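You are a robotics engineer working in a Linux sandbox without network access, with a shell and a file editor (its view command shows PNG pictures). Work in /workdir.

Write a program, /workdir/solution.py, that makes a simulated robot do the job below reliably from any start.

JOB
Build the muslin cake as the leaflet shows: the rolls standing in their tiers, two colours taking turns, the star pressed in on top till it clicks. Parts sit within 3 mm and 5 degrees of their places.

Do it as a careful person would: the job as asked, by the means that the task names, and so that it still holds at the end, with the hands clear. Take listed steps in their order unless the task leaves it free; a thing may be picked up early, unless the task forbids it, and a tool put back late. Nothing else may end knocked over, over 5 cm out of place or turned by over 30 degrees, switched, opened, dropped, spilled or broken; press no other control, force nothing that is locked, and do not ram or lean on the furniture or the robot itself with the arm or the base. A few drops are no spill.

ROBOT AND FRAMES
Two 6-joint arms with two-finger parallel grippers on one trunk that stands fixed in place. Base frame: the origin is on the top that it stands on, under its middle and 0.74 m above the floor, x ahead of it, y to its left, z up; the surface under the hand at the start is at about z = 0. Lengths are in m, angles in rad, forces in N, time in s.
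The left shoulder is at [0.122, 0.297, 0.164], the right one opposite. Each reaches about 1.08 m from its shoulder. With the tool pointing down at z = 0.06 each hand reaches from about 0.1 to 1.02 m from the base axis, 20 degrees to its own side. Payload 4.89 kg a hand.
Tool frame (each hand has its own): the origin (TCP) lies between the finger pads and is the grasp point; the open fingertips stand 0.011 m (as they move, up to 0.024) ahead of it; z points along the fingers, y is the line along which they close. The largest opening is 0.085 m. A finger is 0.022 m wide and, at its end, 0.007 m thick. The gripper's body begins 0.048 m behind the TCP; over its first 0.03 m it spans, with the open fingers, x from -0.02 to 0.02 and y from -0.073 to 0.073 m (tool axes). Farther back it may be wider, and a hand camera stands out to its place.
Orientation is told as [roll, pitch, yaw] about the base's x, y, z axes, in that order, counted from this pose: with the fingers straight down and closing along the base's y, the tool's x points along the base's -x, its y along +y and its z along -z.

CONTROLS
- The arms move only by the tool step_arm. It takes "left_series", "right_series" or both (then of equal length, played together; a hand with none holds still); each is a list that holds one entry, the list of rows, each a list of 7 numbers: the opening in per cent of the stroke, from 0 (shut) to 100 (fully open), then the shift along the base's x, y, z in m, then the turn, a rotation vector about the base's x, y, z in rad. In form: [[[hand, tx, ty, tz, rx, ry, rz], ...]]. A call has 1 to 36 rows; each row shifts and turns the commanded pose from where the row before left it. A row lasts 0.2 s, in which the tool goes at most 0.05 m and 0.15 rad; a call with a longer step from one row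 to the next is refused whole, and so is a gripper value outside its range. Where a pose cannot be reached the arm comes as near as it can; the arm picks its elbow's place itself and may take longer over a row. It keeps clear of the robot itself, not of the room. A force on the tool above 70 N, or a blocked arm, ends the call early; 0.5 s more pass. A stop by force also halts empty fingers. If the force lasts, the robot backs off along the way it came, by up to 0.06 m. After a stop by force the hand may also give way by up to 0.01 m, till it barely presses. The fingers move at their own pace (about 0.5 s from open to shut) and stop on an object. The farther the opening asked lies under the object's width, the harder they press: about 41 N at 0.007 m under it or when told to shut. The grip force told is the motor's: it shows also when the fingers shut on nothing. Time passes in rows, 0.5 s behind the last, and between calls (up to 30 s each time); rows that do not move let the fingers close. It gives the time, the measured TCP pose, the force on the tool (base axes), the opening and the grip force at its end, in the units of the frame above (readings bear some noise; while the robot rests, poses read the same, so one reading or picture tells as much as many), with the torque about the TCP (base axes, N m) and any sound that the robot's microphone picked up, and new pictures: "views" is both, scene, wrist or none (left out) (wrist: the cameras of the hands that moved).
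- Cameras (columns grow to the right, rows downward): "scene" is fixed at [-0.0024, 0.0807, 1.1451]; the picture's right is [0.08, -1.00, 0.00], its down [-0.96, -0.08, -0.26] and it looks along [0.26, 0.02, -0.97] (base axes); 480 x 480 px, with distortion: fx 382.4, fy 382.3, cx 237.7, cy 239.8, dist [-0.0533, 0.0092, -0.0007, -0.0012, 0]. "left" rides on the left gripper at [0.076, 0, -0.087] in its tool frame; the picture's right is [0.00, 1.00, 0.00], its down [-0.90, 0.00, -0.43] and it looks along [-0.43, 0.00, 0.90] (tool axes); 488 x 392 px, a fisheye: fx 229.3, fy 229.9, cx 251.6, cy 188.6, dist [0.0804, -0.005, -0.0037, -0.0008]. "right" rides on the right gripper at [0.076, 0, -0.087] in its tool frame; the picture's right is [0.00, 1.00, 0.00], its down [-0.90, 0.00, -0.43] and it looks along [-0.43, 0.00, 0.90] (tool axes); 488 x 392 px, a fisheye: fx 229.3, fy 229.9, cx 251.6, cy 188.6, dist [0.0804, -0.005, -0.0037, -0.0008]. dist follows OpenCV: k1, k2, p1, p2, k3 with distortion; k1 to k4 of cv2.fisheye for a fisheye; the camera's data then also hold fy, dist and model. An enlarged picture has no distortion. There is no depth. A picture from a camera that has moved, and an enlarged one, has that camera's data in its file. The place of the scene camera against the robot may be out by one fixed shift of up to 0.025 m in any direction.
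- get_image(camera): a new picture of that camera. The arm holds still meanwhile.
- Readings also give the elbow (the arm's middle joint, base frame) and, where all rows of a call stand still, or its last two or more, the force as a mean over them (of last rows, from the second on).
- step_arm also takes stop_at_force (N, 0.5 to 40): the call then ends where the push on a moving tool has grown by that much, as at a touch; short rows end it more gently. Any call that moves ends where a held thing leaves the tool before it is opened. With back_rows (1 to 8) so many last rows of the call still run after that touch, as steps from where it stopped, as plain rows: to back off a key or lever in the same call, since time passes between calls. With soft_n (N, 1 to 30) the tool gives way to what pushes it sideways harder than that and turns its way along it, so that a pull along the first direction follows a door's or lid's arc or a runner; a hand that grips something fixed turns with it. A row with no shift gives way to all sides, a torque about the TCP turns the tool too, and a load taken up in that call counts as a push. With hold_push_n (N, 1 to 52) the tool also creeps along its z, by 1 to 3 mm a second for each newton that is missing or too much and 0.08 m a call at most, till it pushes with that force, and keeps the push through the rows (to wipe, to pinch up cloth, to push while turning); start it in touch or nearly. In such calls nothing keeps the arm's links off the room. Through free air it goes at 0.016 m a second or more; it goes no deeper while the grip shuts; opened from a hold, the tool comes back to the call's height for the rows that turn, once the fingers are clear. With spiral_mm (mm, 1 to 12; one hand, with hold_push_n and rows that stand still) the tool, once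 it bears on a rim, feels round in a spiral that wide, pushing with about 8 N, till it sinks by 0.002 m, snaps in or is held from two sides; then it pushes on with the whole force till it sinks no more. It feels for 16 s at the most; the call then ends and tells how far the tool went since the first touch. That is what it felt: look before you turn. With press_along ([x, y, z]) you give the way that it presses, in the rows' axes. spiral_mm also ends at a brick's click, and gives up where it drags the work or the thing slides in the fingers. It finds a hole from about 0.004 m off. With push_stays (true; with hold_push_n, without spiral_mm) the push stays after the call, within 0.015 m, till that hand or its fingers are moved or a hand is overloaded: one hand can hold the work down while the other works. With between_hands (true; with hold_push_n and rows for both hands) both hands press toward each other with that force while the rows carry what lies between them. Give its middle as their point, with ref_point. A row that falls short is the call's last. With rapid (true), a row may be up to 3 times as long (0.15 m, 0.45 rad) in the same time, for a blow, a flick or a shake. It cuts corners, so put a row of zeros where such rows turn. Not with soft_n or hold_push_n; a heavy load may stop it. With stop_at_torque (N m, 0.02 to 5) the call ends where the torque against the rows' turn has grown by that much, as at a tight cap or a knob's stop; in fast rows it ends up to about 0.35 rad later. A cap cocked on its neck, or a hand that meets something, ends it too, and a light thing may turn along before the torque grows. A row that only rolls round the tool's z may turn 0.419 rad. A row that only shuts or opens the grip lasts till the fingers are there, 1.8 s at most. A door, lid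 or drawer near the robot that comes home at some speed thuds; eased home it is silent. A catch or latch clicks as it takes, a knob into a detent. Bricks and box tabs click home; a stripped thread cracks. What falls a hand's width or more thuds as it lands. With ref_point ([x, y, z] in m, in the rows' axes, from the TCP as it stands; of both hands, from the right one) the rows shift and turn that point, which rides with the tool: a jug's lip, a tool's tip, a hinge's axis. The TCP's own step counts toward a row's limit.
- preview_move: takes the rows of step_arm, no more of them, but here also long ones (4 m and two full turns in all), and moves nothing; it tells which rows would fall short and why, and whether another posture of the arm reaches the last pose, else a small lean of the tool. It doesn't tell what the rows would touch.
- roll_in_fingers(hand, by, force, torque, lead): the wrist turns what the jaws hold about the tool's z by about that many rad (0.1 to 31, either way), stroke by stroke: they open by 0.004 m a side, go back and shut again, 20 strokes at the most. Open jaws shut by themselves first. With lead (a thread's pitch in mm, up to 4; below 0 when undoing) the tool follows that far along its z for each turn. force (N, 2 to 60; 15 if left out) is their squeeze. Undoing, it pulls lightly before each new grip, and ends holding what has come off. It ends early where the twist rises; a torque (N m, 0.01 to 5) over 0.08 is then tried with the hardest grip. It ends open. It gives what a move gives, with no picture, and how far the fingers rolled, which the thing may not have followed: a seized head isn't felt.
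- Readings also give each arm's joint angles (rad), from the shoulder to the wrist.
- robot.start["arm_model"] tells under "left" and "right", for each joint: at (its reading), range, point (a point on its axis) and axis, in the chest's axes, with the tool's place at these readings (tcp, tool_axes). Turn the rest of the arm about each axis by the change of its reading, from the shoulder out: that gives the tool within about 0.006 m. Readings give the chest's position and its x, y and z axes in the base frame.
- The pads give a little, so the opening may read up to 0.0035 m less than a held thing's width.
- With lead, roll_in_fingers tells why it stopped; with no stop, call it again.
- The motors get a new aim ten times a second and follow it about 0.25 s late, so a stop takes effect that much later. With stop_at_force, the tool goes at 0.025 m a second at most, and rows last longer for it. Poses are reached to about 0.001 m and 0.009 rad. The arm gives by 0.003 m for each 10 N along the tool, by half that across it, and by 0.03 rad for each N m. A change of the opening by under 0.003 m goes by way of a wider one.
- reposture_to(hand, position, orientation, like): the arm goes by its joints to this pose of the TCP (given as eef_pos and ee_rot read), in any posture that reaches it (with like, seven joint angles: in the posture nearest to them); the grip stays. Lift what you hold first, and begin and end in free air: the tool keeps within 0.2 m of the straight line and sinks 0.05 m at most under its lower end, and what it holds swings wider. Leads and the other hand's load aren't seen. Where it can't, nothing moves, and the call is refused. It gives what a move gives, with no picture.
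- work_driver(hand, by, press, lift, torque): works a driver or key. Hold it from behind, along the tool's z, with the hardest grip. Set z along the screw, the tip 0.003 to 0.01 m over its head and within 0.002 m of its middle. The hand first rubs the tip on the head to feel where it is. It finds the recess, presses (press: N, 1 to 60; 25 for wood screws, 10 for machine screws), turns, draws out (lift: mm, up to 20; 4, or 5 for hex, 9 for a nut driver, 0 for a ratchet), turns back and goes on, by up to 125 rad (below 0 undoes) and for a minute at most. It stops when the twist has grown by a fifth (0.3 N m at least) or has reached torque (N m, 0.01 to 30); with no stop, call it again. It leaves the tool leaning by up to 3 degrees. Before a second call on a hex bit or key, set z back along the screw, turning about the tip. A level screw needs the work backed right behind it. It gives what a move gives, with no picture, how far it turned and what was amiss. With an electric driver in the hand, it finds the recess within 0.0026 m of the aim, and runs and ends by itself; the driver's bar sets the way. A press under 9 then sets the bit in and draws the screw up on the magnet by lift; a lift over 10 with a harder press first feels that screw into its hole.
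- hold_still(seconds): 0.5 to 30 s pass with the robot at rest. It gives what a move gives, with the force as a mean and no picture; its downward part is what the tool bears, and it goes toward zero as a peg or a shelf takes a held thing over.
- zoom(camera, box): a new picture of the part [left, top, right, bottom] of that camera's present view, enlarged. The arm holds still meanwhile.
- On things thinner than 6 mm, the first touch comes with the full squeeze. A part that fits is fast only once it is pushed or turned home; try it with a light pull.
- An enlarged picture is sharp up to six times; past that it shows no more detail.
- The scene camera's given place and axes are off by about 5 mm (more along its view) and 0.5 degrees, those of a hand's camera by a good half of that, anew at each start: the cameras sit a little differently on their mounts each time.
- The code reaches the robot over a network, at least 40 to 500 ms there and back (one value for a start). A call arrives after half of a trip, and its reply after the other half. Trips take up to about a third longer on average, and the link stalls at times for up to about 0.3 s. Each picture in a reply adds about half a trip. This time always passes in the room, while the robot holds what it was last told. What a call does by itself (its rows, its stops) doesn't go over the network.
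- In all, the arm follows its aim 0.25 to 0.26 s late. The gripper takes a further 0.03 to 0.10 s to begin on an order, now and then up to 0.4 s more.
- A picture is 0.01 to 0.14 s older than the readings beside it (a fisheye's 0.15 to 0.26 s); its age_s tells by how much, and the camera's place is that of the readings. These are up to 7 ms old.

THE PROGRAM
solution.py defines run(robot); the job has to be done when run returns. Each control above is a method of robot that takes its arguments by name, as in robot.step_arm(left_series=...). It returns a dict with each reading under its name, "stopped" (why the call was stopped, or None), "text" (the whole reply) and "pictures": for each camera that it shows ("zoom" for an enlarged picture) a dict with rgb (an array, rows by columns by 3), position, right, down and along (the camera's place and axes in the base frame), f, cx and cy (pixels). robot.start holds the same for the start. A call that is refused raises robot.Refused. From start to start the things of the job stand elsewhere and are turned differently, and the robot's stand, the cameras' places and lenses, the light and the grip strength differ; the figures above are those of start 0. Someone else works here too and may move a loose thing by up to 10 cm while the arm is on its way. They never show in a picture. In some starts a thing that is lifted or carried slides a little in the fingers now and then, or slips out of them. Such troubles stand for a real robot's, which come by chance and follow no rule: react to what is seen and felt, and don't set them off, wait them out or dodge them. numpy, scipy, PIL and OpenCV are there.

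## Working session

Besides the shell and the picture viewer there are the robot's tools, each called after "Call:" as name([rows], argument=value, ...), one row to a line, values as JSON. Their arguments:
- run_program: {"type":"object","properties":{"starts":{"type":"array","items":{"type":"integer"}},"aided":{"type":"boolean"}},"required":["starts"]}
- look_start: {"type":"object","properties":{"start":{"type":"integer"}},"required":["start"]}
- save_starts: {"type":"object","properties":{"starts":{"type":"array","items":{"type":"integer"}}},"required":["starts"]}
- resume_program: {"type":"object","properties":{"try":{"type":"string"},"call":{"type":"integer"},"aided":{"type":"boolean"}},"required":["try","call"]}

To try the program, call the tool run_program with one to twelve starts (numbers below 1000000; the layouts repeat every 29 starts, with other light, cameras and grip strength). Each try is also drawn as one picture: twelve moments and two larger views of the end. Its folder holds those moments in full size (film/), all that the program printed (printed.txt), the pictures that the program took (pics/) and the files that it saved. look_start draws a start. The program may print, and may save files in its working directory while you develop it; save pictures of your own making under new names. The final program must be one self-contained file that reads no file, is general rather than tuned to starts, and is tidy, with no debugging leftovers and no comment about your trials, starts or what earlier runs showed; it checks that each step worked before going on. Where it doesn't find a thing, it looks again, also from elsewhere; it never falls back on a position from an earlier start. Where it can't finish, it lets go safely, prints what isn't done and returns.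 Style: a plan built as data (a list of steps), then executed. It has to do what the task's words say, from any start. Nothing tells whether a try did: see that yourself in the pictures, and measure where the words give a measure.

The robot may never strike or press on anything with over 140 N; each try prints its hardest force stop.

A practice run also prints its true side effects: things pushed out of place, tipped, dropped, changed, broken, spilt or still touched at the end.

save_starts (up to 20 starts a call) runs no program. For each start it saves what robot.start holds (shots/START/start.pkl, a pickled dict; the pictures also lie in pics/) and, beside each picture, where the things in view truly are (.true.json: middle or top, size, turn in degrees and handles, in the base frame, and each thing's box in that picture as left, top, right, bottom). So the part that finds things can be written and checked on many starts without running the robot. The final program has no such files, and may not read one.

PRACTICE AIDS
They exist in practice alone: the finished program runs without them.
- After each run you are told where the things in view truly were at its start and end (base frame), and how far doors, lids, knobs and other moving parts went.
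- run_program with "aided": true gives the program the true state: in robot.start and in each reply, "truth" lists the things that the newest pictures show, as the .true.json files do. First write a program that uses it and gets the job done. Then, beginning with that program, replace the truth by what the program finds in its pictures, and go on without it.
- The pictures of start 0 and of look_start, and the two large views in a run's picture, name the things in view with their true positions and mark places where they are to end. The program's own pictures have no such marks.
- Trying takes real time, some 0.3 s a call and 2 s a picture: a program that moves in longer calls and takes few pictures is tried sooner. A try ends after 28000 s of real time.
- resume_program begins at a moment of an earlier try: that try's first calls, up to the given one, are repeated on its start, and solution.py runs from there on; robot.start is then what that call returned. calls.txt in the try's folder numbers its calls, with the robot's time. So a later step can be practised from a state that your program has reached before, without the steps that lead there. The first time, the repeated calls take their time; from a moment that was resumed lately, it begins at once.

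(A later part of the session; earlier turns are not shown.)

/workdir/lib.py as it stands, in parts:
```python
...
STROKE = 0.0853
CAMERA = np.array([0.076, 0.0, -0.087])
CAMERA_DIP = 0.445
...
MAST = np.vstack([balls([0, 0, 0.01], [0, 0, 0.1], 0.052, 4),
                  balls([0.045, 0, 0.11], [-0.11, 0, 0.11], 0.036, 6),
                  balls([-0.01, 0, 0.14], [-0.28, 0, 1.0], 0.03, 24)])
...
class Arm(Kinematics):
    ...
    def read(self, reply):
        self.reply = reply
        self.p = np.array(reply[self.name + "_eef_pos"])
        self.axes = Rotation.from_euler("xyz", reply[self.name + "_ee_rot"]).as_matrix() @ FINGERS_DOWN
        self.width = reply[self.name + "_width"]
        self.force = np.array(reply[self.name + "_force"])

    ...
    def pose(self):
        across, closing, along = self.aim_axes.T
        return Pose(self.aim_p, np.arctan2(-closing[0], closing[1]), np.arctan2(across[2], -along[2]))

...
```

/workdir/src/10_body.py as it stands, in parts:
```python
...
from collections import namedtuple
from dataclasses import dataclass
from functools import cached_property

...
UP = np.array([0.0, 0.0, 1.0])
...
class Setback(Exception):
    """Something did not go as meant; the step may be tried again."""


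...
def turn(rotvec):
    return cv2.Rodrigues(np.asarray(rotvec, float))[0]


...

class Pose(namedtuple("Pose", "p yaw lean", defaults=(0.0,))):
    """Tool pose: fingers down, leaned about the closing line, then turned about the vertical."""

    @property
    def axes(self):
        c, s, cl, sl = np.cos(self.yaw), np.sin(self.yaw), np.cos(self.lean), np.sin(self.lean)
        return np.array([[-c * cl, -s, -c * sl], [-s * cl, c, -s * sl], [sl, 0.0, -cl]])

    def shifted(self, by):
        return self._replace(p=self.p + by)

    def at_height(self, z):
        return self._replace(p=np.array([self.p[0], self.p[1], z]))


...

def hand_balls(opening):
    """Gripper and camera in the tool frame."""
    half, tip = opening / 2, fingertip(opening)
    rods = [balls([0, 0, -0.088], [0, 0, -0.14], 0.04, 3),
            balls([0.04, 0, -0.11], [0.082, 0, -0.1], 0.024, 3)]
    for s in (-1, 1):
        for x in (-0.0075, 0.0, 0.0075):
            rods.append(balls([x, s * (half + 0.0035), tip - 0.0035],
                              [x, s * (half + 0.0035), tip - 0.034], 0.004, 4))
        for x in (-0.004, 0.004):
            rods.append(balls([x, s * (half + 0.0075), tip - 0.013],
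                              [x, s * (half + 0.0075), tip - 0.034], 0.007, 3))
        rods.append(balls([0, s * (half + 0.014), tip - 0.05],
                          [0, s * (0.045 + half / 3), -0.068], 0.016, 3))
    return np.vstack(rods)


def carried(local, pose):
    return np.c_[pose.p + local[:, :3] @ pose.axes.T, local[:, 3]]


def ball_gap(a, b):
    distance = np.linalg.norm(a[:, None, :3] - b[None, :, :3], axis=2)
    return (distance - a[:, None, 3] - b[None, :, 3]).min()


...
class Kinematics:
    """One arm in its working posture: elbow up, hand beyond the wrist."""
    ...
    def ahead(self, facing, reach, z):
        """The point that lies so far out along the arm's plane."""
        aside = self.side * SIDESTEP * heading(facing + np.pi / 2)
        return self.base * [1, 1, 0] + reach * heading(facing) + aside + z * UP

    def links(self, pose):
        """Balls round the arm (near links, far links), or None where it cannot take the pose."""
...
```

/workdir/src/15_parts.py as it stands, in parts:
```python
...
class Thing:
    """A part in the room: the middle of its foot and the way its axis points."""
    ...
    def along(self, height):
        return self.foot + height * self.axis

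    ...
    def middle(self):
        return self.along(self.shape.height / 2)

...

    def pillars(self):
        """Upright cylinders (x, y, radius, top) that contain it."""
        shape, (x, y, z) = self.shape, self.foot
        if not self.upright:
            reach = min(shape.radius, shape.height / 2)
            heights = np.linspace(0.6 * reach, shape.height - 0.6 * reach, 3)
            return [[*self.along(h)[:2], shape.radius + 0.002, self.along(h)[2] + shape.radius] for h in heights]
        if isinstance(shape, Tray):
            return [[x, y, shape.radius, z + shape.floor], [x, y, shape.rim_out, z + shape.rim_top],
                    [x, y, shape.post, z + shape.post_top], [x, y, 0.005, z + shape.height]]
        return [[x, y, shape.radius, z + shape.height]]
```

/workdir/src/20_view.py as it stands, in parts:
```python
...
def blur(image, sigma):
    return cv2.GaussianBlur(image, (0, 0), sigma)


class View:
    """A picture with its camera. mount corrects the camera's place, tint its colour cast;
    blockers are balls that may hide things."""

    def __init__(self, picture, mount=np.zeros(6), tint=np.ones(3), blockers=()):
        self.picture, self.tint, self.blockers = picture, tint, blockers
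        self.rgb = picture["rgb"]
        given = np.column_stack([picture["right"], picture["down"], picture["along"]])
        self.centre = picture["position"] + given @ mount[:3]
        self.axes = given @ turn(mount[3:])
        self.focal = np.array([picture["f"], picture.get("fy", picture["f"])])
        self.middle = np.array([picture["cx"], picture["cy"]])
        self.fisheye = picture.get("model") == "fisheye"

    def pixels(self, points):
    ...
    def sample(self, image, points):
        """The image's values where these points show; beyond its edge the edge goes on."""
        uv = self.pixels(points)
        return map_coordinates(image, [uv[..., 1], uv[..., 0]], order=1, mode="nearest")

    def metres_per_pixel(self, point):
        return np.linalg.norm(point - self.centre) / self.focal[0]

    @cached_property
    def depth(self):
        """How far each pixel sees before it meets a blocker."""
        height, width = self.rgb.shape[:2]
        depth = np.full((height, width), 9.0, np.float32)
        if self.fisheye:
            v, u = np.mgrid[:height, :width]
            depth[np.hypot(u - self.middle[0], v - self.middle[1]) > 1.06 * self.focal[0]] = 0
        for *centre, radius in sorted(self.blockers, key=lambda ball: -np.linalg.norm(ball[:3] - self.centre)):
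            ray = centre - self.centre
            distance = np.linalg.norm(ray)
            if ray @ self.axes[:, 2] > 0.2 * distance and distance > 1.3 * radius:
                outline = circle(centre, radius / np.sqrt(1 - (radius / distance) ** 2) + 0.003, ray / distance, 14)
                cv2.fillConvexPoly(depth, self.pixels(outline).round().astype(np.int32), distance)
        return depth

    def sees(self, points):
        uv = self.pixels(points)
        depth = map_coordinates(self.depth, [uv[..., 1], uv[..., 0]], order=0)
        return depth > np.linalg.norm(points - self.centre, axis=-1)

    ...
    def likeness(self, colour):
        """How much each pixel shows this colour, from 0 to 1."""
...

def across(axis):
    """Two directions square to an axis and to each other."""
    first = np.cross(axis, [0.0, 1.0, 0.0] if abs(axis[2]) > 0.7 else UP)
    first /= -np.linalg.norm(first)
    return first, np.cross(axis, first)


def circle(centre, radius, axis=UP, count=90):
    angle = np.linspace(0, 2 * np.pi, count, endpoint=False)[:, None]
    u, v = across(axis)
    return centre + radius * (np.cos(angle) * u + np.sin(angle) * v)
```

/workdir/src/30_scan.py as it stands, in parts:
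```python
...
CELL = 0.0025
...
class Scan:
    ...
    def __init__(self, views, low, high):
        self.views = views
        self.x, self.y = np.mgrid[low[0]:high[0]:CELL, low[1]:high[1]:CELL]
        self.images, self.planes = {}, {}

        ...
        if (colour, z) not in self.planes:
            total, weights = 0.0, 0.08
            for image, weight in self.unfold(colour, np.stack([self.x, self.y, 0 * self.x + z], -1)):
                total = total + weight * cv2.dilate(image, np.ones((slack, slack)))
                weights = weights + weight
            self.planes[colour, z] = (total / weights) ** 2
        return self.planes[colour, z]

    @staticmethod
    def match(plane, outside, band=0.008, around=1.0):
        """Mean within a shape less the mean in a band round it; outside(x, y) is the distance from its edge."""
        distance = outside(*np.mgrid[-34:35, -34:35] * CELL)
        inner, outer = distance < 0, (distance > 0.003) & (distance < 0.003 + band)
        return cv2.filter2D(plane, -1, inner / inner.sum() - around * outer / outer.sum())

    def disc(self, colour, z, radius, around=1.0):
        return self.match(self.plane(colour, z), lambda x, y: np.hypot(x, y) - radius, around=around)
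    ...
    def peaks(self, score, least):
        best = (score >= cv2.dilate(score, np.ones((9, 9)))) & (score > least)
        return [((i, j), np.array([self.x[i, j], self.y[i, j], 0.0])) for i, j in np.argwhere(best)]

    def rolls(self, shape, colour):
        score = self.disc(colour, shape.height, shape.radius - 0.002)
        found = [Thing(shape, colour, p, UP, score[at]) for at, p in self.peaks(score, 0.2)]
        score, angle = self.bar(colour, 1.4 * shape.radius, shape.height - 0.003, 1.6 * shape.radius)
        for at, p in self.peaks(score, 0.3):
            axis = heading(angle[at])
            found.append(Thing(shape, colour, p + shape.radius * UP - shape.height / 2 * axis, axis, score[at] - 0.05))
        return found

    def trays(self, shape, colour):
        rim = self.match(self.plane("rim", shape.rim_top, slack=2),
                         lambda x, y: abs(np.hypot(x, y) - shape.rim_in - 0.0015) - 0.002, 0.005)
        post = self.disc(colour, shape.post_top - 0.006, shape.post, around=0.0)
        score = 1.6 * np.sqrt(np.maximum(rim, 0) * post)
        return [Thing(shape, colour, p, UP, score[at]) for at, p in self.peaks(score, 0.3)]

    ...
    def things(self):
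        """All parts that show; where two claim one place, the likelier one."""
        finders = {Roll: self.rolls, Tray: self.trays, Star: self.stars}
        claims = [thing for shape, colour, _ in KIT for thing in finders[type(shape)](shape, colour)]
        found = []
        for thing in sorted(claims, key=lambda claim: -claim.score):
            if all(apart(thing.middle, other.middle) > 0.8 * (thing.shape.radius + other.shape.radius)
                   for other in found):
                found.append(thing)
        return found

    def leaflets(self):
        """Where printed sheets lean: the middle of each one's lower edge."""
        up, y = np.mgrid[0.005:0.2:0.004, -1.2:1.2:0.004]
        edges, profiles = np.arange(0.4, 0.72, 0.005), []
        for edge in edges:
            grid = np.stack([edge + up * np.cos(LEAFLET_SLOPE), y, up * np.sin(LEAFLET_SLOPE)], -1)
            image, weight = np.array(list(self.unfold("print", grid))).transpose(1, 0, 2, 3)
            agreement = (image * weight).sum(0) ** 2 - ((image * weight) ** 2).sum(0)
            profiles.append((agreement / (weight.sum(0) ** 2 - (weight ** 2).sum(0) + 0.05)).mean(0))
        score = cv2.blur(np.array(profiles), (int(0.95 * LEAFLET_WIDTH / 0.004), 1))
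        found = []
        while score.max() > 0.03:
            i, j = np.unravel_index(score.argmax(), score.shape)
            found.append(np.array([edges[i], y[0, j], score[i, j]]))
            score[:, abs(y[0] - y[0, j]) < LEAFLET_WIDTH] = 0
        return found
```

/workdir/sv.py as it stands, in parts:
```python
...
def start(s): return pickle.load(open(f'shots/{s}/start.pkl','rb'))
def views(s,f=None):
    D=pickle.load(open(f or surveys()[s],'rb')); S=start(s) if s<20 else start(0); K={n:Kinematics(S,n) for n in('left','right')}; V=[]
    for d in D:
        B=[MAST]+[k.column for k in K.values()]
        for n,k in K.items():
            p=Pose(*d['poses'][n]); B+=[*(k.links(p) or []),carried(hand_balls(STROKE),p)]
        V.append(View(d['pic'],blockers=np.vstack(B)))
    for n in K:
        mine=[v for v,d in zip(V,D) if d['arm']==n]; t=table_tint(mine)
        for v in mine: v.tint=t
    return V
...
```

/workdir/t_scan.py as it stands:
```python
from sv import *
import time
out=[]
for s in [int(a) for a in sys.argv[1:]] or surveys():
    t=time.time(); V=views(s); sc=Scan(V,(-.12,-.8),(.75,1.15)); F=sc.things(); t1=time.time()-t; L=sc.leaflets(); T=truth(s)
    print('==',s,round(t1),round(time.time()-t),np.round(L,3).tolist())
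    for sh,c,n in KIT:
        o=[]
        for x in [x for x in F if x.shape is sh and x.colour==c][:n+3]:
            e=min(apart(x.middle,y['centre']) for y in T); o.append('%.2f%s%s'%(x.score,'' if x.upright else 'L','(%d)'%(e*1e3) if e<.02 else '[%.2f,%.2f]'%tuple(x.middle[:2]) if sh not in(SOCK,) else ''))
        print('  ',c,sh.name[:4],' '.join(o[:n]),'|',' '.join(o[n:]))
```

```bash
cd /workdir && cat > t_m.py <<'E'
from sv import *
for s in range(20):
    S=start(s); p=S['pictures']['scene']['position']; o=[]
    for n in('left','right'):
        v=View(S['pictures'][n]); o.append(bool(v.sees(np.array([p]))[0]))
    print(s,np.round(p,2),o,[np.round(S[n+'_eef_pos'],2).tolist() for n in('left','right')],np.round(S['left_ee_rot'],1),np.round(S['right_ee_rot'],1))
E
python3 t_m.py; cat > t_cov.py <<'E'
from sv import *
S=start(0); K=[Kinematics(S,n) for n in('left','right')]; lens=S['pictures']['left']
def P(arm,a,reach,rel,lean,z=.33):
    f=-arm.side*a; return Pose(arm.ahead(f,reach,z),f-arm.side*rel,lean)
def view(i,v):
    k=K[i]; pose=P(k,*v); l=k.links(pose); o=K[1-i]; op=P(o,1.6,.28,0,0,.5)
    if l is None: return
    h=carried(hand_balls(STROKE),pose); body=np.vstack([h,*l])
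    if (h[:,0]+h[:,3]).max()>.58 or ball_gap(body,MAST)<.05 or ball_gap(h,l[0])<.05 or ball_gap(body,np.vstack([o.column,*o.links(op)]))<.08: return
    A=pose.axes; al=A@turn([0,-CAMERA_DIP,0])[:,2]
    return View(dict(lens,position=pose.p+A@CAMERA,right=A[:,1],along=al,down=np.cross(al,A[:,1])),blockers=np.vstack([body,MAST,k.column,o.column,*o.links(op)]))
X,Y=np.mgrid[-.08:.7:.03,-1.08:1.09:.03]; G=np.stack([X,Y,0*X+.05],-1)
def cov(v):
    r=G-v.centre; d=np.linalg.norm(r,axis=-1); w=v.sees(G)*np.minimum((.4/d)**3,1); u=r[...,:2]/d[...,None]
    return np.stack([w,w*u[...,0],w*u[...,1],w*(u*u).sum(-1)])
C={}
for v in itertools.product(np.round(np.arange(-1.4,2.3,.2),1).tolist(),(.3,.4,.5),(0,1.5,-1.5),(-.3,0,.35,.7)):
    a=view(0,v)
    if a: c=cov(a); m=c[:,:,::-1].copy(); m[2]*=-1; C[v]=c+m
def q(c):
    w=c[0]+1e-6; var=c[3]/w-(c[1]**2+c[2]**2)/w**2
    return (1-np.exp(-w/.9))*(1.3-np.exp(-np.maximum(var,0)/.05))/1.3
I=np.where(abs(Y)>.7,.5,1)*np.minimum(1,np.minimum(*[np.hypot(X-.06,Y-y) for y in(.42,-.42)])/.1)**8
f=lambda c:(I*(1-q(c))**2).sum()
sel=[]
for it in range(40):
    if len(sel)>=10: sel.pop(0)
    b=sum(C[v] for v in sel) if sel else 0; sel.append(min(C,key=lambda v:f(b+C[v])+.3*abs(v[2])))
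print(sorted(sel),f(sum(C[v] for v in sel)))
print('\n'.join(''.join(str(int(10*x)) for x in r[::-1]) for r in q(sum(C[v] for v in sel))[::-2]))
E
python3 t_cov.py
```

```text
0 [-0.    0.08  1.15] [False, False] [[0.48, 0.48, 0.31], [0.65, -0.28, 0.27]] [0. 0. 0.] [ 0. -0.  0.]
1 [-0.1   0.06  0.83] [False, False] [[0.21, 0.92, 0.34], [0.47, 0.03, 0.3]] [0. 0. 0.] [0. 0. 0.]
2 [0.09 0.16 1.1 ] [False, False] [[0.52, 0.2, 0.31], [0.52, -0.2, 0.35]] [0. 0. 0.] [0. 0. 0.]
3 [-0.1   0.08  1.42] [False, False] [[0.33, 0.34, 0.34], [0.56, 0.01, 0.31]] [0. 0. 0.] [ 0. -0.  0.]
4 [-0.02 -0.01  1.16] [False, False] [[0.47, -0.03, 0.28], [0.44, -0.43, 0.3]] [0. 0. 0.] [0. 0. 0.]
5 [ 0.08 -0.19  1.12] [False, False] [[0.56, 0.04, 0.28], [0.57, -0.36, 0.26]] [0. 0. 0.] [0. 0. 0.]
6 [-0.12  0.    1.17] [False, False] [[0.49, 0.43, 0.26], [0.47, 0.01, 0.27]] [0. 0. 0.] [ 0. -0.  0.]
7 [-0.4  -1.44  0.72] [False, False] [[0.6, 0.12, 0.28], [0.61, -0.37, 0.31]] [0. 0. 0.] [-0.  0.  0.]
8 [-0.01  0.11  1.13] [False, False] [[0.5, 0.26, 0.3], [0.59, -0.21, 0.3]] [0. 0. 0.] [0. 0. 0.]
9 [-0.05  0.52  1.5 ] [False, False] [[0.28, 0.39, 0.3], [0.47, 0.08, 0.31]] [-0.  0.  0.] [0. 0. 0.]
10 [0.01 0.83 0.55] [False, False] [[0.64, 0.34, 0.29], [0.65, -0.28, 0.27]] [0. 0. 0.] [0. 0. 0.]
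11 [0.1  0.32 1.05] [False, False] [[0.53, 0.18, 0.33], [0.54, -0.25, 0.26]] [0. 0. 0.] [0. 0. 0.]
12 [0.11 0.87 0.45] [False, False] [[0.46, 0.1, 0.36], [0.47, -0.36, 0.35]] [0. 0. 0.] [0. 0. 0.]
13 [0.07 0.32 1.11] [False, False] [[0.44, 0.47, 0.27], [0.47, 0.01, 0.28]] [0. 0. 0.] [0. 0. 0.]
14 [0.02 0.16 1.06] [False, False] [[0.54, 0.14, 0.32], [0.64, -0.43, 0.26]] [0. 0. 0.] [0. 0. 0.]
15 [0.06 0.05 1.14] [False, False] [[0.55, 0.11, 0.3], [0.53, -0.36, 0.27]] [0. 0. 0.] [0. 0. 0.]
16 [ 0.08 -0.33  1.08] [False, False] [[0.38, -0.06, 0.34], [0.47, -0.54, 0.3]] [0. 0. 0.] [ 0. -0.  0.]
17 [0.11 0.2  1.1 ] [False, False] [[0.6, 0.26, 0.27], [0.61, -0.34, 0.3]] [0. 0. 0.] [0. 0. 0.]
18 [-0.05  0.41  1.47] [False, False] [[0.35, 0.9, 0.27], [0.47, 0.05, 0.28]] [0. 0. 0.] [0. 0. 0.]
19 [0.06 0.   1.17] [False, False] [[0.51, 0.42, 0.3], [0.56, -0.05, 0.33]] [0. 0. 0.] [0. 0. 0.]
[(-1.2, 0.5, 0, -0.3), (-0.6, 0.3, -1.5, -0.3), (-0.2, 0.4, 1.5, -0.3), (0.2, 0.4, -1.5, -0.3), (0.6, 0.4, 1.5, -0.3), (1.0, 0.5, 1.5, -0.3), (1.2, 0.5, 0, 0.35), (1.8, 0.5, -1.5, -0.3), (2.2, 0.3, 0, 0.7), (2.2, 0.5, 0, 0.7)] 22.276669107642064
5656777877788888889988898888888888886888888888888988899888888877787776565
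5778888888888999999999999999999999987899999999999999999999998888888888775
6788998889999999999999999999999999999999999999999999999999999999888998876
6888999999999999999999999999999999999999999999999999999999999999999998886
8889999999999999999999999999999999999999999999999999999999999999999999888
8999999999999999999999999999999999999999999999999999999999999999999999998
9999999999999999999999999999999999999999999999999999999999999999999999999
8889999999999999999989999999999999999999999999999999899999999999999999888
8889999999999999999888899999999999999999999999999988889999999999999999888
9999999999999999999998998999999999999999999999998998999999999999999999999
8999999999999999999874027988989999988899999898897204789999999999999999998
7788899999999999988872015788899998850588999988875102788899999999999988877
6788888788889998998888777777899988830388899987777778888998999888878888876
```

```bash
cd /workdir && sed -i 's/    if l is None: return/    if l is None or abs(pose.p[1])>.84 or pose.p[0]<.1: return/; s/+.3\*abs(v\[2\])/+1.0*abs(v[2])/' t_cov.py && cat >> t_cov.py <<'E'
for sel in ([(-1.0,.45,0,.35),(-.7,.45,0,-.3),(-.3,.33,0,.7),(-.2,.35,0,-.3),(.4,.3,0,.7),(.4,.35,0,-.3),(.9,.42,0,-.3),(1.0,.42,0,.35),(1.6,.38,0,-.3),(1.6,.38,0,.7)],):
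    print([v for v in sel if view(0,v) is None]); T=0
    for v in sel:
        if view(0,v): c=cov(view(0,v)); m=c[:,:,::-1].copy(); m[2]*=-1; T=T+c+m
    print(f(T)); print('\n'.join(''.join(str(int(10*x)) for x in r[::-1]) for r in q(T)[::-2]))
E
python3 t_cov.py
```

```text
[(-1.2, 0.5, 0, -0.3), (-1.0, 0.3, 0, -0.3), (-0.6, 0.5, 0, 0.7), (-0.2, 0.4, 0, 0.7), (-0.0, 0.5, 0, -0.3), (1.0, 0.5, 1.5, -0.3), (1.2, 0.5, -1.5, -0.3), (1.2, 0.5, 0, 0.7), (1.8, 0.3, -1.5, -0.3), (1.8, 0.3, -1.5, 0.35)] 40.94524460415059
5566667766677777877778888898888888889888888888988888777787777766677666655
5667777788788888888888889999899999999999999989999888888888888878877777665
6777888888889999999999999999998999999999998999999999999999999888888887776
6778888999999999999999999999999999999999999999999999999999999999998888776
6688889999999999999999988999999999999999999999998899999999999999999888866
6788899999999999999999999999999999999999999999999999999999999999999988876
7788999999999999999999999999999999999999999999999999999999999999999998877
7566789999999999999999999999999999999999999999999999999999999999999876657
5666778999999999999999989999999999999999999999999899999999999999998776665
6777889999999999999999998889999999999999999999888999999999999999999887776
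6688889999999999999982047888899999996999999988887402899999999999999888866
6777888878888888886651016688888999930399998888866101566888888888788887776
4667777656667788888777777888688788730378878868887777778888877666567777664
[(-1.0, 0.45, 0, 0.35)]
162.654997653907
2223355445556788888888888888888878899988788888888888888888876555445533222
2333556666677778899999989999999999999999999999999899999988777766666553332
3334446777778889999999999999999999999999999999999999999999888777776444333
2244556678888899999999999999999999999999999999999999999999988888766554422
3445566688899999999999999999999999999999999999999999999999999988866655443
3456667778899999999999999999999999999999999999999999999999999988777666543
3344778898999999999999999999999999999999999999999999999999999998988774433
3334577889999999999999998999999999999999999999998999999999999999887754333
2344557788899999999999988889999999999999999999888899999999999988877554432
3334456778888988888899888888899999998999999988888889988888898888776544333
2333455667788888888740015566777888877788887776655100478888888877665543332
1222444445567878876600000044555576220226755554400000066788787655444442221
0112223344667776666000333000044442200022444400003330006666777664433222110
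```

```bash
cd /workdir && sed -i 's/^    A=pose.axes; al=/    if (body[:,0]+body[:,3]).max()>.63: return\n    A=pose.axes; al=/' t_cov.py && python3 t_cov.py | head -14
python3 - <<'E'
import re
p='/workdir/src/15_parts.py'; s=open(p).read()
s=s.replace('''    def pillars(self):''','''    def drums(self):
        """The cylinders (radius, top) that it is made of, from its foot up."""
        shape = self.shape
        if isinstance(shape, Tray):
            return [(shape.radius, shape.floor), (shape.rim_out, shape.rim_top),
                    (shape.post, shape.post_top), (0.005, shape.height)]
        return [(shape.radius, shape.height)]

    def balls(self):
        """Its surface, roughly."""
        centres = np.vstack([circle(self.along(height), radius - 0.009, self.axis, 10)
                             for radius, top in self.drums()[:3] for height in (0.009, top - 0.009)])
        return np.c_[centres, np.full(len(centres), 0.01)]

    def seen_from(self, p, axes):
        """The same part in the frame that has this origin and these axes."""
        return replace(self, foot=(self.foot - p) @ axes, axis=self.axis @ axes)

    def pillars(self):''')
s=s[:s.index('    def pillars(self):')]+'''    def pillars(self):
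        """Upright cylinders (x, y, radius, top) that contain it."""
        shape = self.shape
        if self.upright:
            return [[*self.middle[:2], radius, self.foot[2] + top] for radius, top in self.drums()]
        points = [self.along(share * shape.height) for share in (0.2, 0.5, 0.8)]
        return [[x, y, shape.radius + 0.002, z + shape.radius] for x, y, z in points]
'''
open(p,'w').write(s)
p='/workdir/src/10_body.py'; s=open(p).read()
s=s.replace('import dataclass\n','import dataclass, replace\n').replace('import cached_property','import cache, cached_property')
s=s.replace('''class Pose(namedtuple''','''def across(axis):
    """Two directions square to an axis and to each other."""
    first = np.cross([0.0, 1.0, 0.0] if abs(axis[2]) > 0.7 else UP, axis)
    first /= np.linalg.norm(first)
    return first, np.cross(axis, first)


def circle(centre, radius, axis=UP, count=90):
    angle = np.linspace(0, 2 * np.pi, count, endpoint=False)[:, None]
    u, v = across(axis)
    return centre + radius * (np.cos(angle) * u + np.sin(angle) * v)


class Pose(namedtuple''')
s=s.replace('''    def at_height(self, z):''','''    def backed(self, by):
        return self.shifted(-by * self.axes[:, 2])

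    def at_height(self, z):''')
s=s.replace('def hand_balls(opening):','@cache\ndef hand_balls(opening):')
s=s.replace('''    """Something did not go as meant; the step may be tried again."""
''','''    """Something did not go as meant; a new look at the place is due before the next try."""

    def __init__(self, reason, place=None):
        super().__init__(reason)
        self.place = place
''')
open(p,'w').write(s)
p='/workdir/src/20_view.py'; s=open(p).read()
s=s[:s.index('\n\ndef across')]
s=s.replace('''    blockers are balls that may hide things."""''','''    the robot's balls and the parts given may hide what lies behind them."""''')
s=s.replace('blockers=()):\n        self.picture, self.tint, self.blockers = picture, tint, blockers','robot=(), parts=()):\n        self.picture, self.tint, self.robot, self.parts = picture, tint, robot, parts')
a=s.index('        for *centre, radius in sorted'); b=s.index('        return depth\n')
s=s[:a]+'''        lumps = []
        for *centre, radius in self.robot:
            ray = centre - self.centre
            distance = np.linalg.norm(ray)
            if ray @ self.axes[:, 2] > 0.2 * distance and distance > 1.3 * radius:
                radius = radius / np.sqrt(1 - (radius / distance) ** 2) + 0.002
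                lumps.append((distance, circle(centre, radius, ray / distance, 14)))
        for part in self.parts:
            for radius, top in part.drums():
                outline = np.vstack([circle(part.along(height), radius, part.axis, 24) for height in (0, top)])
                lumps.append((np.linalg.norm(part.along(top) - self.centre) + 0.015, outline))
        for distance, outline in sorted(lumps, key=lambda lump: -lump[0]):
            cv2.fillConvexPoly(depth, cv2.convexHull(self.pixels(outline).round().astype(np.int32)), distance)
'''+s[b:]
s=s.replace("before it meets a blocker","before something hides the rest")
s=s.replace('''    @cached_property
    def chroma(self):''','''    @cached_property
    def warmth(self):
        return (self.rgb / self.tint).astype(np.float32) @ np.float32([1.0, 0.3, -1.0]) / 128

    @cached_property
    def chroma(self):''')
open(p,'w').write(s)
p='/workdir/src/30_scan.py'; s=open(p).read()
a=s.index('        self.x, self.y = np.mgrid'); b=s.index('    @staticmethod')
s=s[:a]+'''        cells = 4 * np.ceil(np.subtract(high, low)[:2] / (4 * CELL)).astype(int)
        self.x, self.y = np.reshape(low[:2], (2, 1, 1)) + CELL * np.indices(cells)
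        self.images, self.planes = {}, {}

    def unfold(self, colour, grid):
        """Each view's likeness over a flat grid of points, with the weight that it deserves."""
        coarse = cv2.resize(grid, None, fx=0.25, fy=0.25, interpolation=cv2.INTER_AREA)
        for view in self.views:
            if (view, colour) not in self.images:
                self.images[view, colour] = view.likeness(colour).astype(np.float32)
            uv, distance = (cv2.resize(values.astype(np.float32), grid.shape[1::-1])
                            for values in (view.pixels(coarse), np.linalg.norm(coarse - view.centre, axis=-1)))
            nearness = np.minimum(0.4 / distance, 1)
            weight = (cv2.remap(view.depth, uv, None, cv2.INTER_NEAREST) > distance) * nearness ** 2 * nearness
            yield cv2.remap(self.images[view, colour], uv, None, cv2.INTER_LINEAR), weight

    def level(self, z):
        return np.stack([self.x, self.y, np.full_like(self.x, z)], -1)

    def plane(self, colour, z, slack=1):
        """How well the views agree that this colour lies at this height."""
        if (colour, z) not in self.planes:
            total, weights = 0.0, 0.08
            for image, weight in self.unfold(colour, self.level(z)):
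                total = total + weight * cv2.dilate(image, np.ones((slack, slack)))
                weights = weights + weight
            self.planes[colour, z] = (total / weights) ** 2
        return self.planes[colour, z]

    def covers(self, point):
        """Whether the views could have shown a part at this point."""
        inside = (self.x.min() + 0.025 < point[0] < self.x.max() - 0.025
                  and self.y.min() + 0.025 < point[1] < self.y.max() - 0.025)
        return inside and sum(view.sees(point[None])[0] for view in self.views) >= 2

'''+s[b:]
s=s.replace('''        found = [Thing(shape, colour, p, UP, score[at]) for at, p in self.peaks(score, 0.2)]
''','''        found = [Thing(shape, colour, p, UP, score[at]) for at, p in self.peaks(score, 0.25)]
''')
s=s.replace("np.maximum(rim, 0) * post)\n        return [Thing(shape, colour, p, UP, score[at]) for at, p in self.peaks(score, 0.3)]","np.maximum(rim, 0) * np.maximum(post, 0))\n        return [Thing(shape, colour, p, UP, score[at]) for at, p in self.peaks(score, 0.45)]")
s=s.replace('''        found = []
        for thing in sorted(claims, key=lambda claim: -claim.score):
            if all(''','''        busy = self.plane("clutter", 0.01)
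        for claim in claims:
            distance = np.hypot(self.x - claim.middle[0], self.y - claim.middle[1]) - claim.shape.radius
            claim.score -= 0.7 * max(busy[(distance > 0.01) & (distance < 0.035)].mean() - 0.15, 0)
        found = []
        for thing in sorted(claims, key=lambda claim: -claim.score):
            if thing.score > 0.25 and all(''').replace('''
                   for other in found):''','''
                                          for other in found):''')
s=s.replace('''    def leaflets(self):''','''    def clutter(self):
        """Low pillars over whatever is not bare table."""
        cells = self.level(0.01)[2::5, 2::5][cv2.blur(self.plane("clutter", 0.01), (5, 5))[2::5, 2::5] > 0.4]
        return np.c_[cells[:, :2], np.tile([0.009, 0.04], (len(cells), 1))]

    def leaflets(self):''')
s=s.replace("np.mgrid[0.005:0.2:0.004, -1.2:1.2:0.004]","np.mgrid[0.005:0.195:0.004, -1.2:1.198:0.004]").replace("score.max() > 0.03","score.max() > 0.06")
open(p,'w').write(s)
E
sed -i 's/blockers=np.vstack(B)/robot=np.vstack(B)/' sv.py; ./build.sh; python3 t_scan.py
```

```text
[(-1.2, 0.5, 0, -0.3), (-1.0, 0.3, 0, -0.3), (-0.4, 0.4, -1.5, -0.3), (-0.2, 0.4, -1.5, 0.7), (0.4, 0.4, 1.5, -0.3), (1.0, 0.5, 1.5, -0.3), (1.2, 0.5, -1.5, -0.3), (1.2, 0.5, 0, 0.7), (1.8, 0.3, -1.5, -0.3), (1.8, 0.3, -1.5, 0.35)] 35.373149621199374
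5566677867788888888888888888888988888888898888888888888888888877687766655
5667777889789988998899998888879999999999999788888999988998899879887777665
6777888889999999999999999999999999999999999999999999999999999999888887776
6788899999999999999999999999999999999999999999999999999999999999999988876
6788899999999999999999999999999999999999999999999999999999999999999988876
6788999999999999999999999999999999999999999999999999999999999999999998876
7889999999999999999999999999999999999999999999999999999999999999999999887
7667789999999999999999999999999999999999999999999999999999999999999877667
6667788999999999999999999999999999999999999999999999999999999999998877666
6778889999999999999999999999999999999999999999999999999999999999999888776
6688888999999999999982028899999999985899999999988202899999999999998888866
7778888877788888887751016788889999830389999888876101577888888877788888777
4667777656678888888778777788788787730377878878877778778888888766567777664
== 0 21 23 [[0.53, -0.78, 0.407], [0.57, -0.004, 0.337]]
   wood boar 1.32(2) | 
   wood wide 1.12(4) | 
   wood narr 0.90(0) | 
   gold star 0.49[0.27,0.59] | 
   blue musl 0.73(0) 0.65(5) 0.64(2) | 
   white musl 0.67(4) 0.63(2) 0.62(3) | 0.48[0.00,-0.48] 0.44L[0.43,-0.72] 0.42L[0.59,0.22]
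   yellow face 0.66(1) 0.65(3) 0.65(4) | 
   green face 0.73(3) 0.70(3) 0.69(1) | 0.28L[0.26,-0.68]
   pink sock 0.71(1) 0.69 0.68 0.58 0.55 | 0.47
== 1 14 16 [[0.525, -0.44, 0.354], [0.545, 0.412, 0.302]]
   wood boar 1.21(3) | 
   wood wide 1.11(4) | 
   wood narr 1.18(6) | 
   gold star  | 
   blue musl 0.83(3) 0.76(1) 0.63(2) | 
   white musl 0.65(6) 0.58L[0.30,0.58] 0.50L[0.55,-0.64] | 0.48L[0.55,-0.54] 0.46L[0.38,0.63] 0.44L[0.58,0.45]
   yellow face 0.84(3) 0.80(3) 0.78(2) | 0.60[0.50,0.89] 0.32L[0.52,0.93]
   green face 0.88(3) 0.88(3) 0.78(3) | 0.28L[0.38,-0.33] 0.28L[0.26,-0.33]
   pink sock 0.88 0.86 0.85 0.83(3) 0.79 | 
== 8 15 16 [[0.51, 0.028, 0.359], [0.475, -0.876, 0.142]]
   wood boar 1.40(1) | 
   wood wide 1.38(2) | 
   wood narr 1.29(0) | 
   gold star 0.71[0.31,0.38] | 
   blue musl 0.87(2) 0.87(1) 0.83(1) | 
   white musl 0.83(2) 0.75(1) 0.43[0.55,-0.05] | 0.41[0.56,0.21] 0.40[0.15,0.95] 0.39L[-0.07,0.60]
   yellow face 0.77(6) 0.74(3) 0.73L(4) | 
   green face 0.88(3) 0.80(4) 0.77(3) | 
   pink sock 0.86 0.77 0.76(6) 0.76 0.58 | 0.33
== 10 15 16 [[0.53, -0.824, 0.335], [0.555, 0.08, 0.19]]
   wood boar 0.90(4) | 
   wood wide 0.99(1) | 
   wood narr  | 
   gold star 0.64[0.36,0.45] | 
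   blue musl 0.70(6) 0.64(7) 0.62(2) | 
   white musl 0.75(3) 0.70(4) 0.57(2) | 0.46[0.00,-0.48] 0.44[0.60,0.01] 0.42[0.59,0.26]
   yellow face 0.62(10) 0.59(12) 0.58(4) | 
   green face 0.81(3) 0.80[0.23,-0.24] 0.77(5) | 0.26L[0.26,-0.73]
   pink sock 0.79 0.73(4) 0.73 0.70 0.54(13) | 0.34
== 12 14 16 [[0.525, -0.832, 0.269], [0.545, -0.068, 0.229]]
   wood boar 1.08(2) | 
   wood wide 0.86(3) | 
   wood narr 1.05(0) | 
   gold star 0.47[0.47,0.16] | 
   blue musl 0.82(6) 0.77(5) 0.75(1) | 
   white musl 0.72(2) 0.54(1) 0.46[-0.00,-0.48] | 0.44(3) 0.42[0.59,-0.11] 0.42[0.01,0.48]
   yellow face 0.82(1) 0.79(2) 0.70(2) | 
   green face 0.86(1) 0.85(1) 0.69(3) | 0.25[0.35,-0.80]
   pink sock 0.79(3) 0.79 0.75 0.71 0.60 | 0.33
== 14 14 16 [[0.55, -0.192, 0.263], [0.52, -1.02, 0.195]]
   wood boar 1.29(1) | 
   wood wide 1.15(2) | 
   wood narr 1.16(2) | 
   gold star 0.67[0.52,0.22] | 
   blue musl 0.84(1) 0.77(2) 0.73(7) | 
   white musl 0.80(1) 0.78(2) 0.62(3) | 0.45[0.00,-0.48] 0.42L[0.57,-0.37] 0.42[0.58,-0.24]
   yellow face 0.83(2) 0.76(5) 0.69(3) | 
   green face 0.87(3) 0.85(4) 0.81(2) | 
   pink sock 0.85(4) 0.84 0.79 0.66 0.61 | 
== 16 14 16 [[0.565, -0.144, 0.263], [0.53, -1.02, 0.193]]
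   wood boar 1.17(5) | 
   wood wide 1.05(6) | 
   wood narr 1.05(5) | 
   gold star 0.46[0.44,0.01] | 
   blue musl 0.85(3) 0.80(4) 0.74(4) | 
   white musl 0.75(5) 0.72(8) 0.64(1) | 0.47[0.00,-0.48] 0.43[0.60,-0.21] 0.40L[0.59,-0.09]
   yellow face 0.82(1) 0.77(2) 0.70(1) | 
   green face 0.80(2) 0.74(3) 0.68(0) | 
   pink sock 0.82 0.81 0.74 0.73 0.68(2) | 0.26
== 18 13 15 [[0.525, -0.34, 0.36], [0.56, 0.628, 0.273]]
   wood boar 1.24(0) | 
   wood wide 1.16(3) | 
   wood narr 1.15(2) | 
   gold star 0.49[0.07,0.78] | 
   blue musl 0.83(4) 0.79(5) 0.63(4) | 
   white musl 0.51L[0.55,-0.44] 0.46L[0.59,0.82] 0.45[0.59,0.55] | 0.45L[0.58,0.66] 0.45[0.57,0.73] 0.44[0.39,0.70]
   yellow face 0.79(2) 0.78(2) 0.78(1) | 0.39L[0.37,-0.72]
   green face 0.83(2) 0.83(2) 0.81(4) | 0.31L[0.38,-0.23] 0.29L[0.26,-0.23]
   pink sock 0.81 0.81 0.79 0.77(1) 0.73 | 0.46 0.26L
== 19 15 17 [[0.53, -0.792, 0.349], [0.545, 0.144, 0.246]]
   wood boar 1.09(2) | 
   wood wide 1.18(2) | 
   wood narr 0.96(2) | 
   gold star 0.48[0.30,0.35] | 
   blue musl 0.79(7) 0.76(7) 0.69(9) | 
   white musl 0.76(5) 0.72(4) 0.66(5) | 0.47[-0.00,-0.48] 0.44[0.58,0.07] 0.42[0.00,0.48]
   yellow face 0.61(4) 0.57(2) 0.55(6) | 
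   green face 0.64(8) 0.63(5) 0.63(2) | 0.36L[0.60,-0.23] 0.26L[0.26,-0.68]
   pink sock 0.67 0.63 0.61 0.61 0.55(5) | 0.43
```

```bash
cd /workdir && cat > t_m.py <<'E'
from sv import *
out=[]
for s,idx in ((1,(4,5,7)),(18,(4,5,6))):
    V=views(s)
    for i in idx:
        v=V[i]; a=v.rgb[:300].copy(); b=(np.dstack([v.likeness('white')]*3)*255).astype(np.uint8)[:300]; b[v.depth[:300]<1]//=3; b[...,0][v.depth[:300]<1]=120
        out.append(np.vstack([a,b]))
cv2.imwrite('pics/a.png',np.vstack([np.hstack(out[:3]),np.hstack(out[3:])])[:,:,::-1])
E
python3 t_m.py
```

```text
(no output)
```

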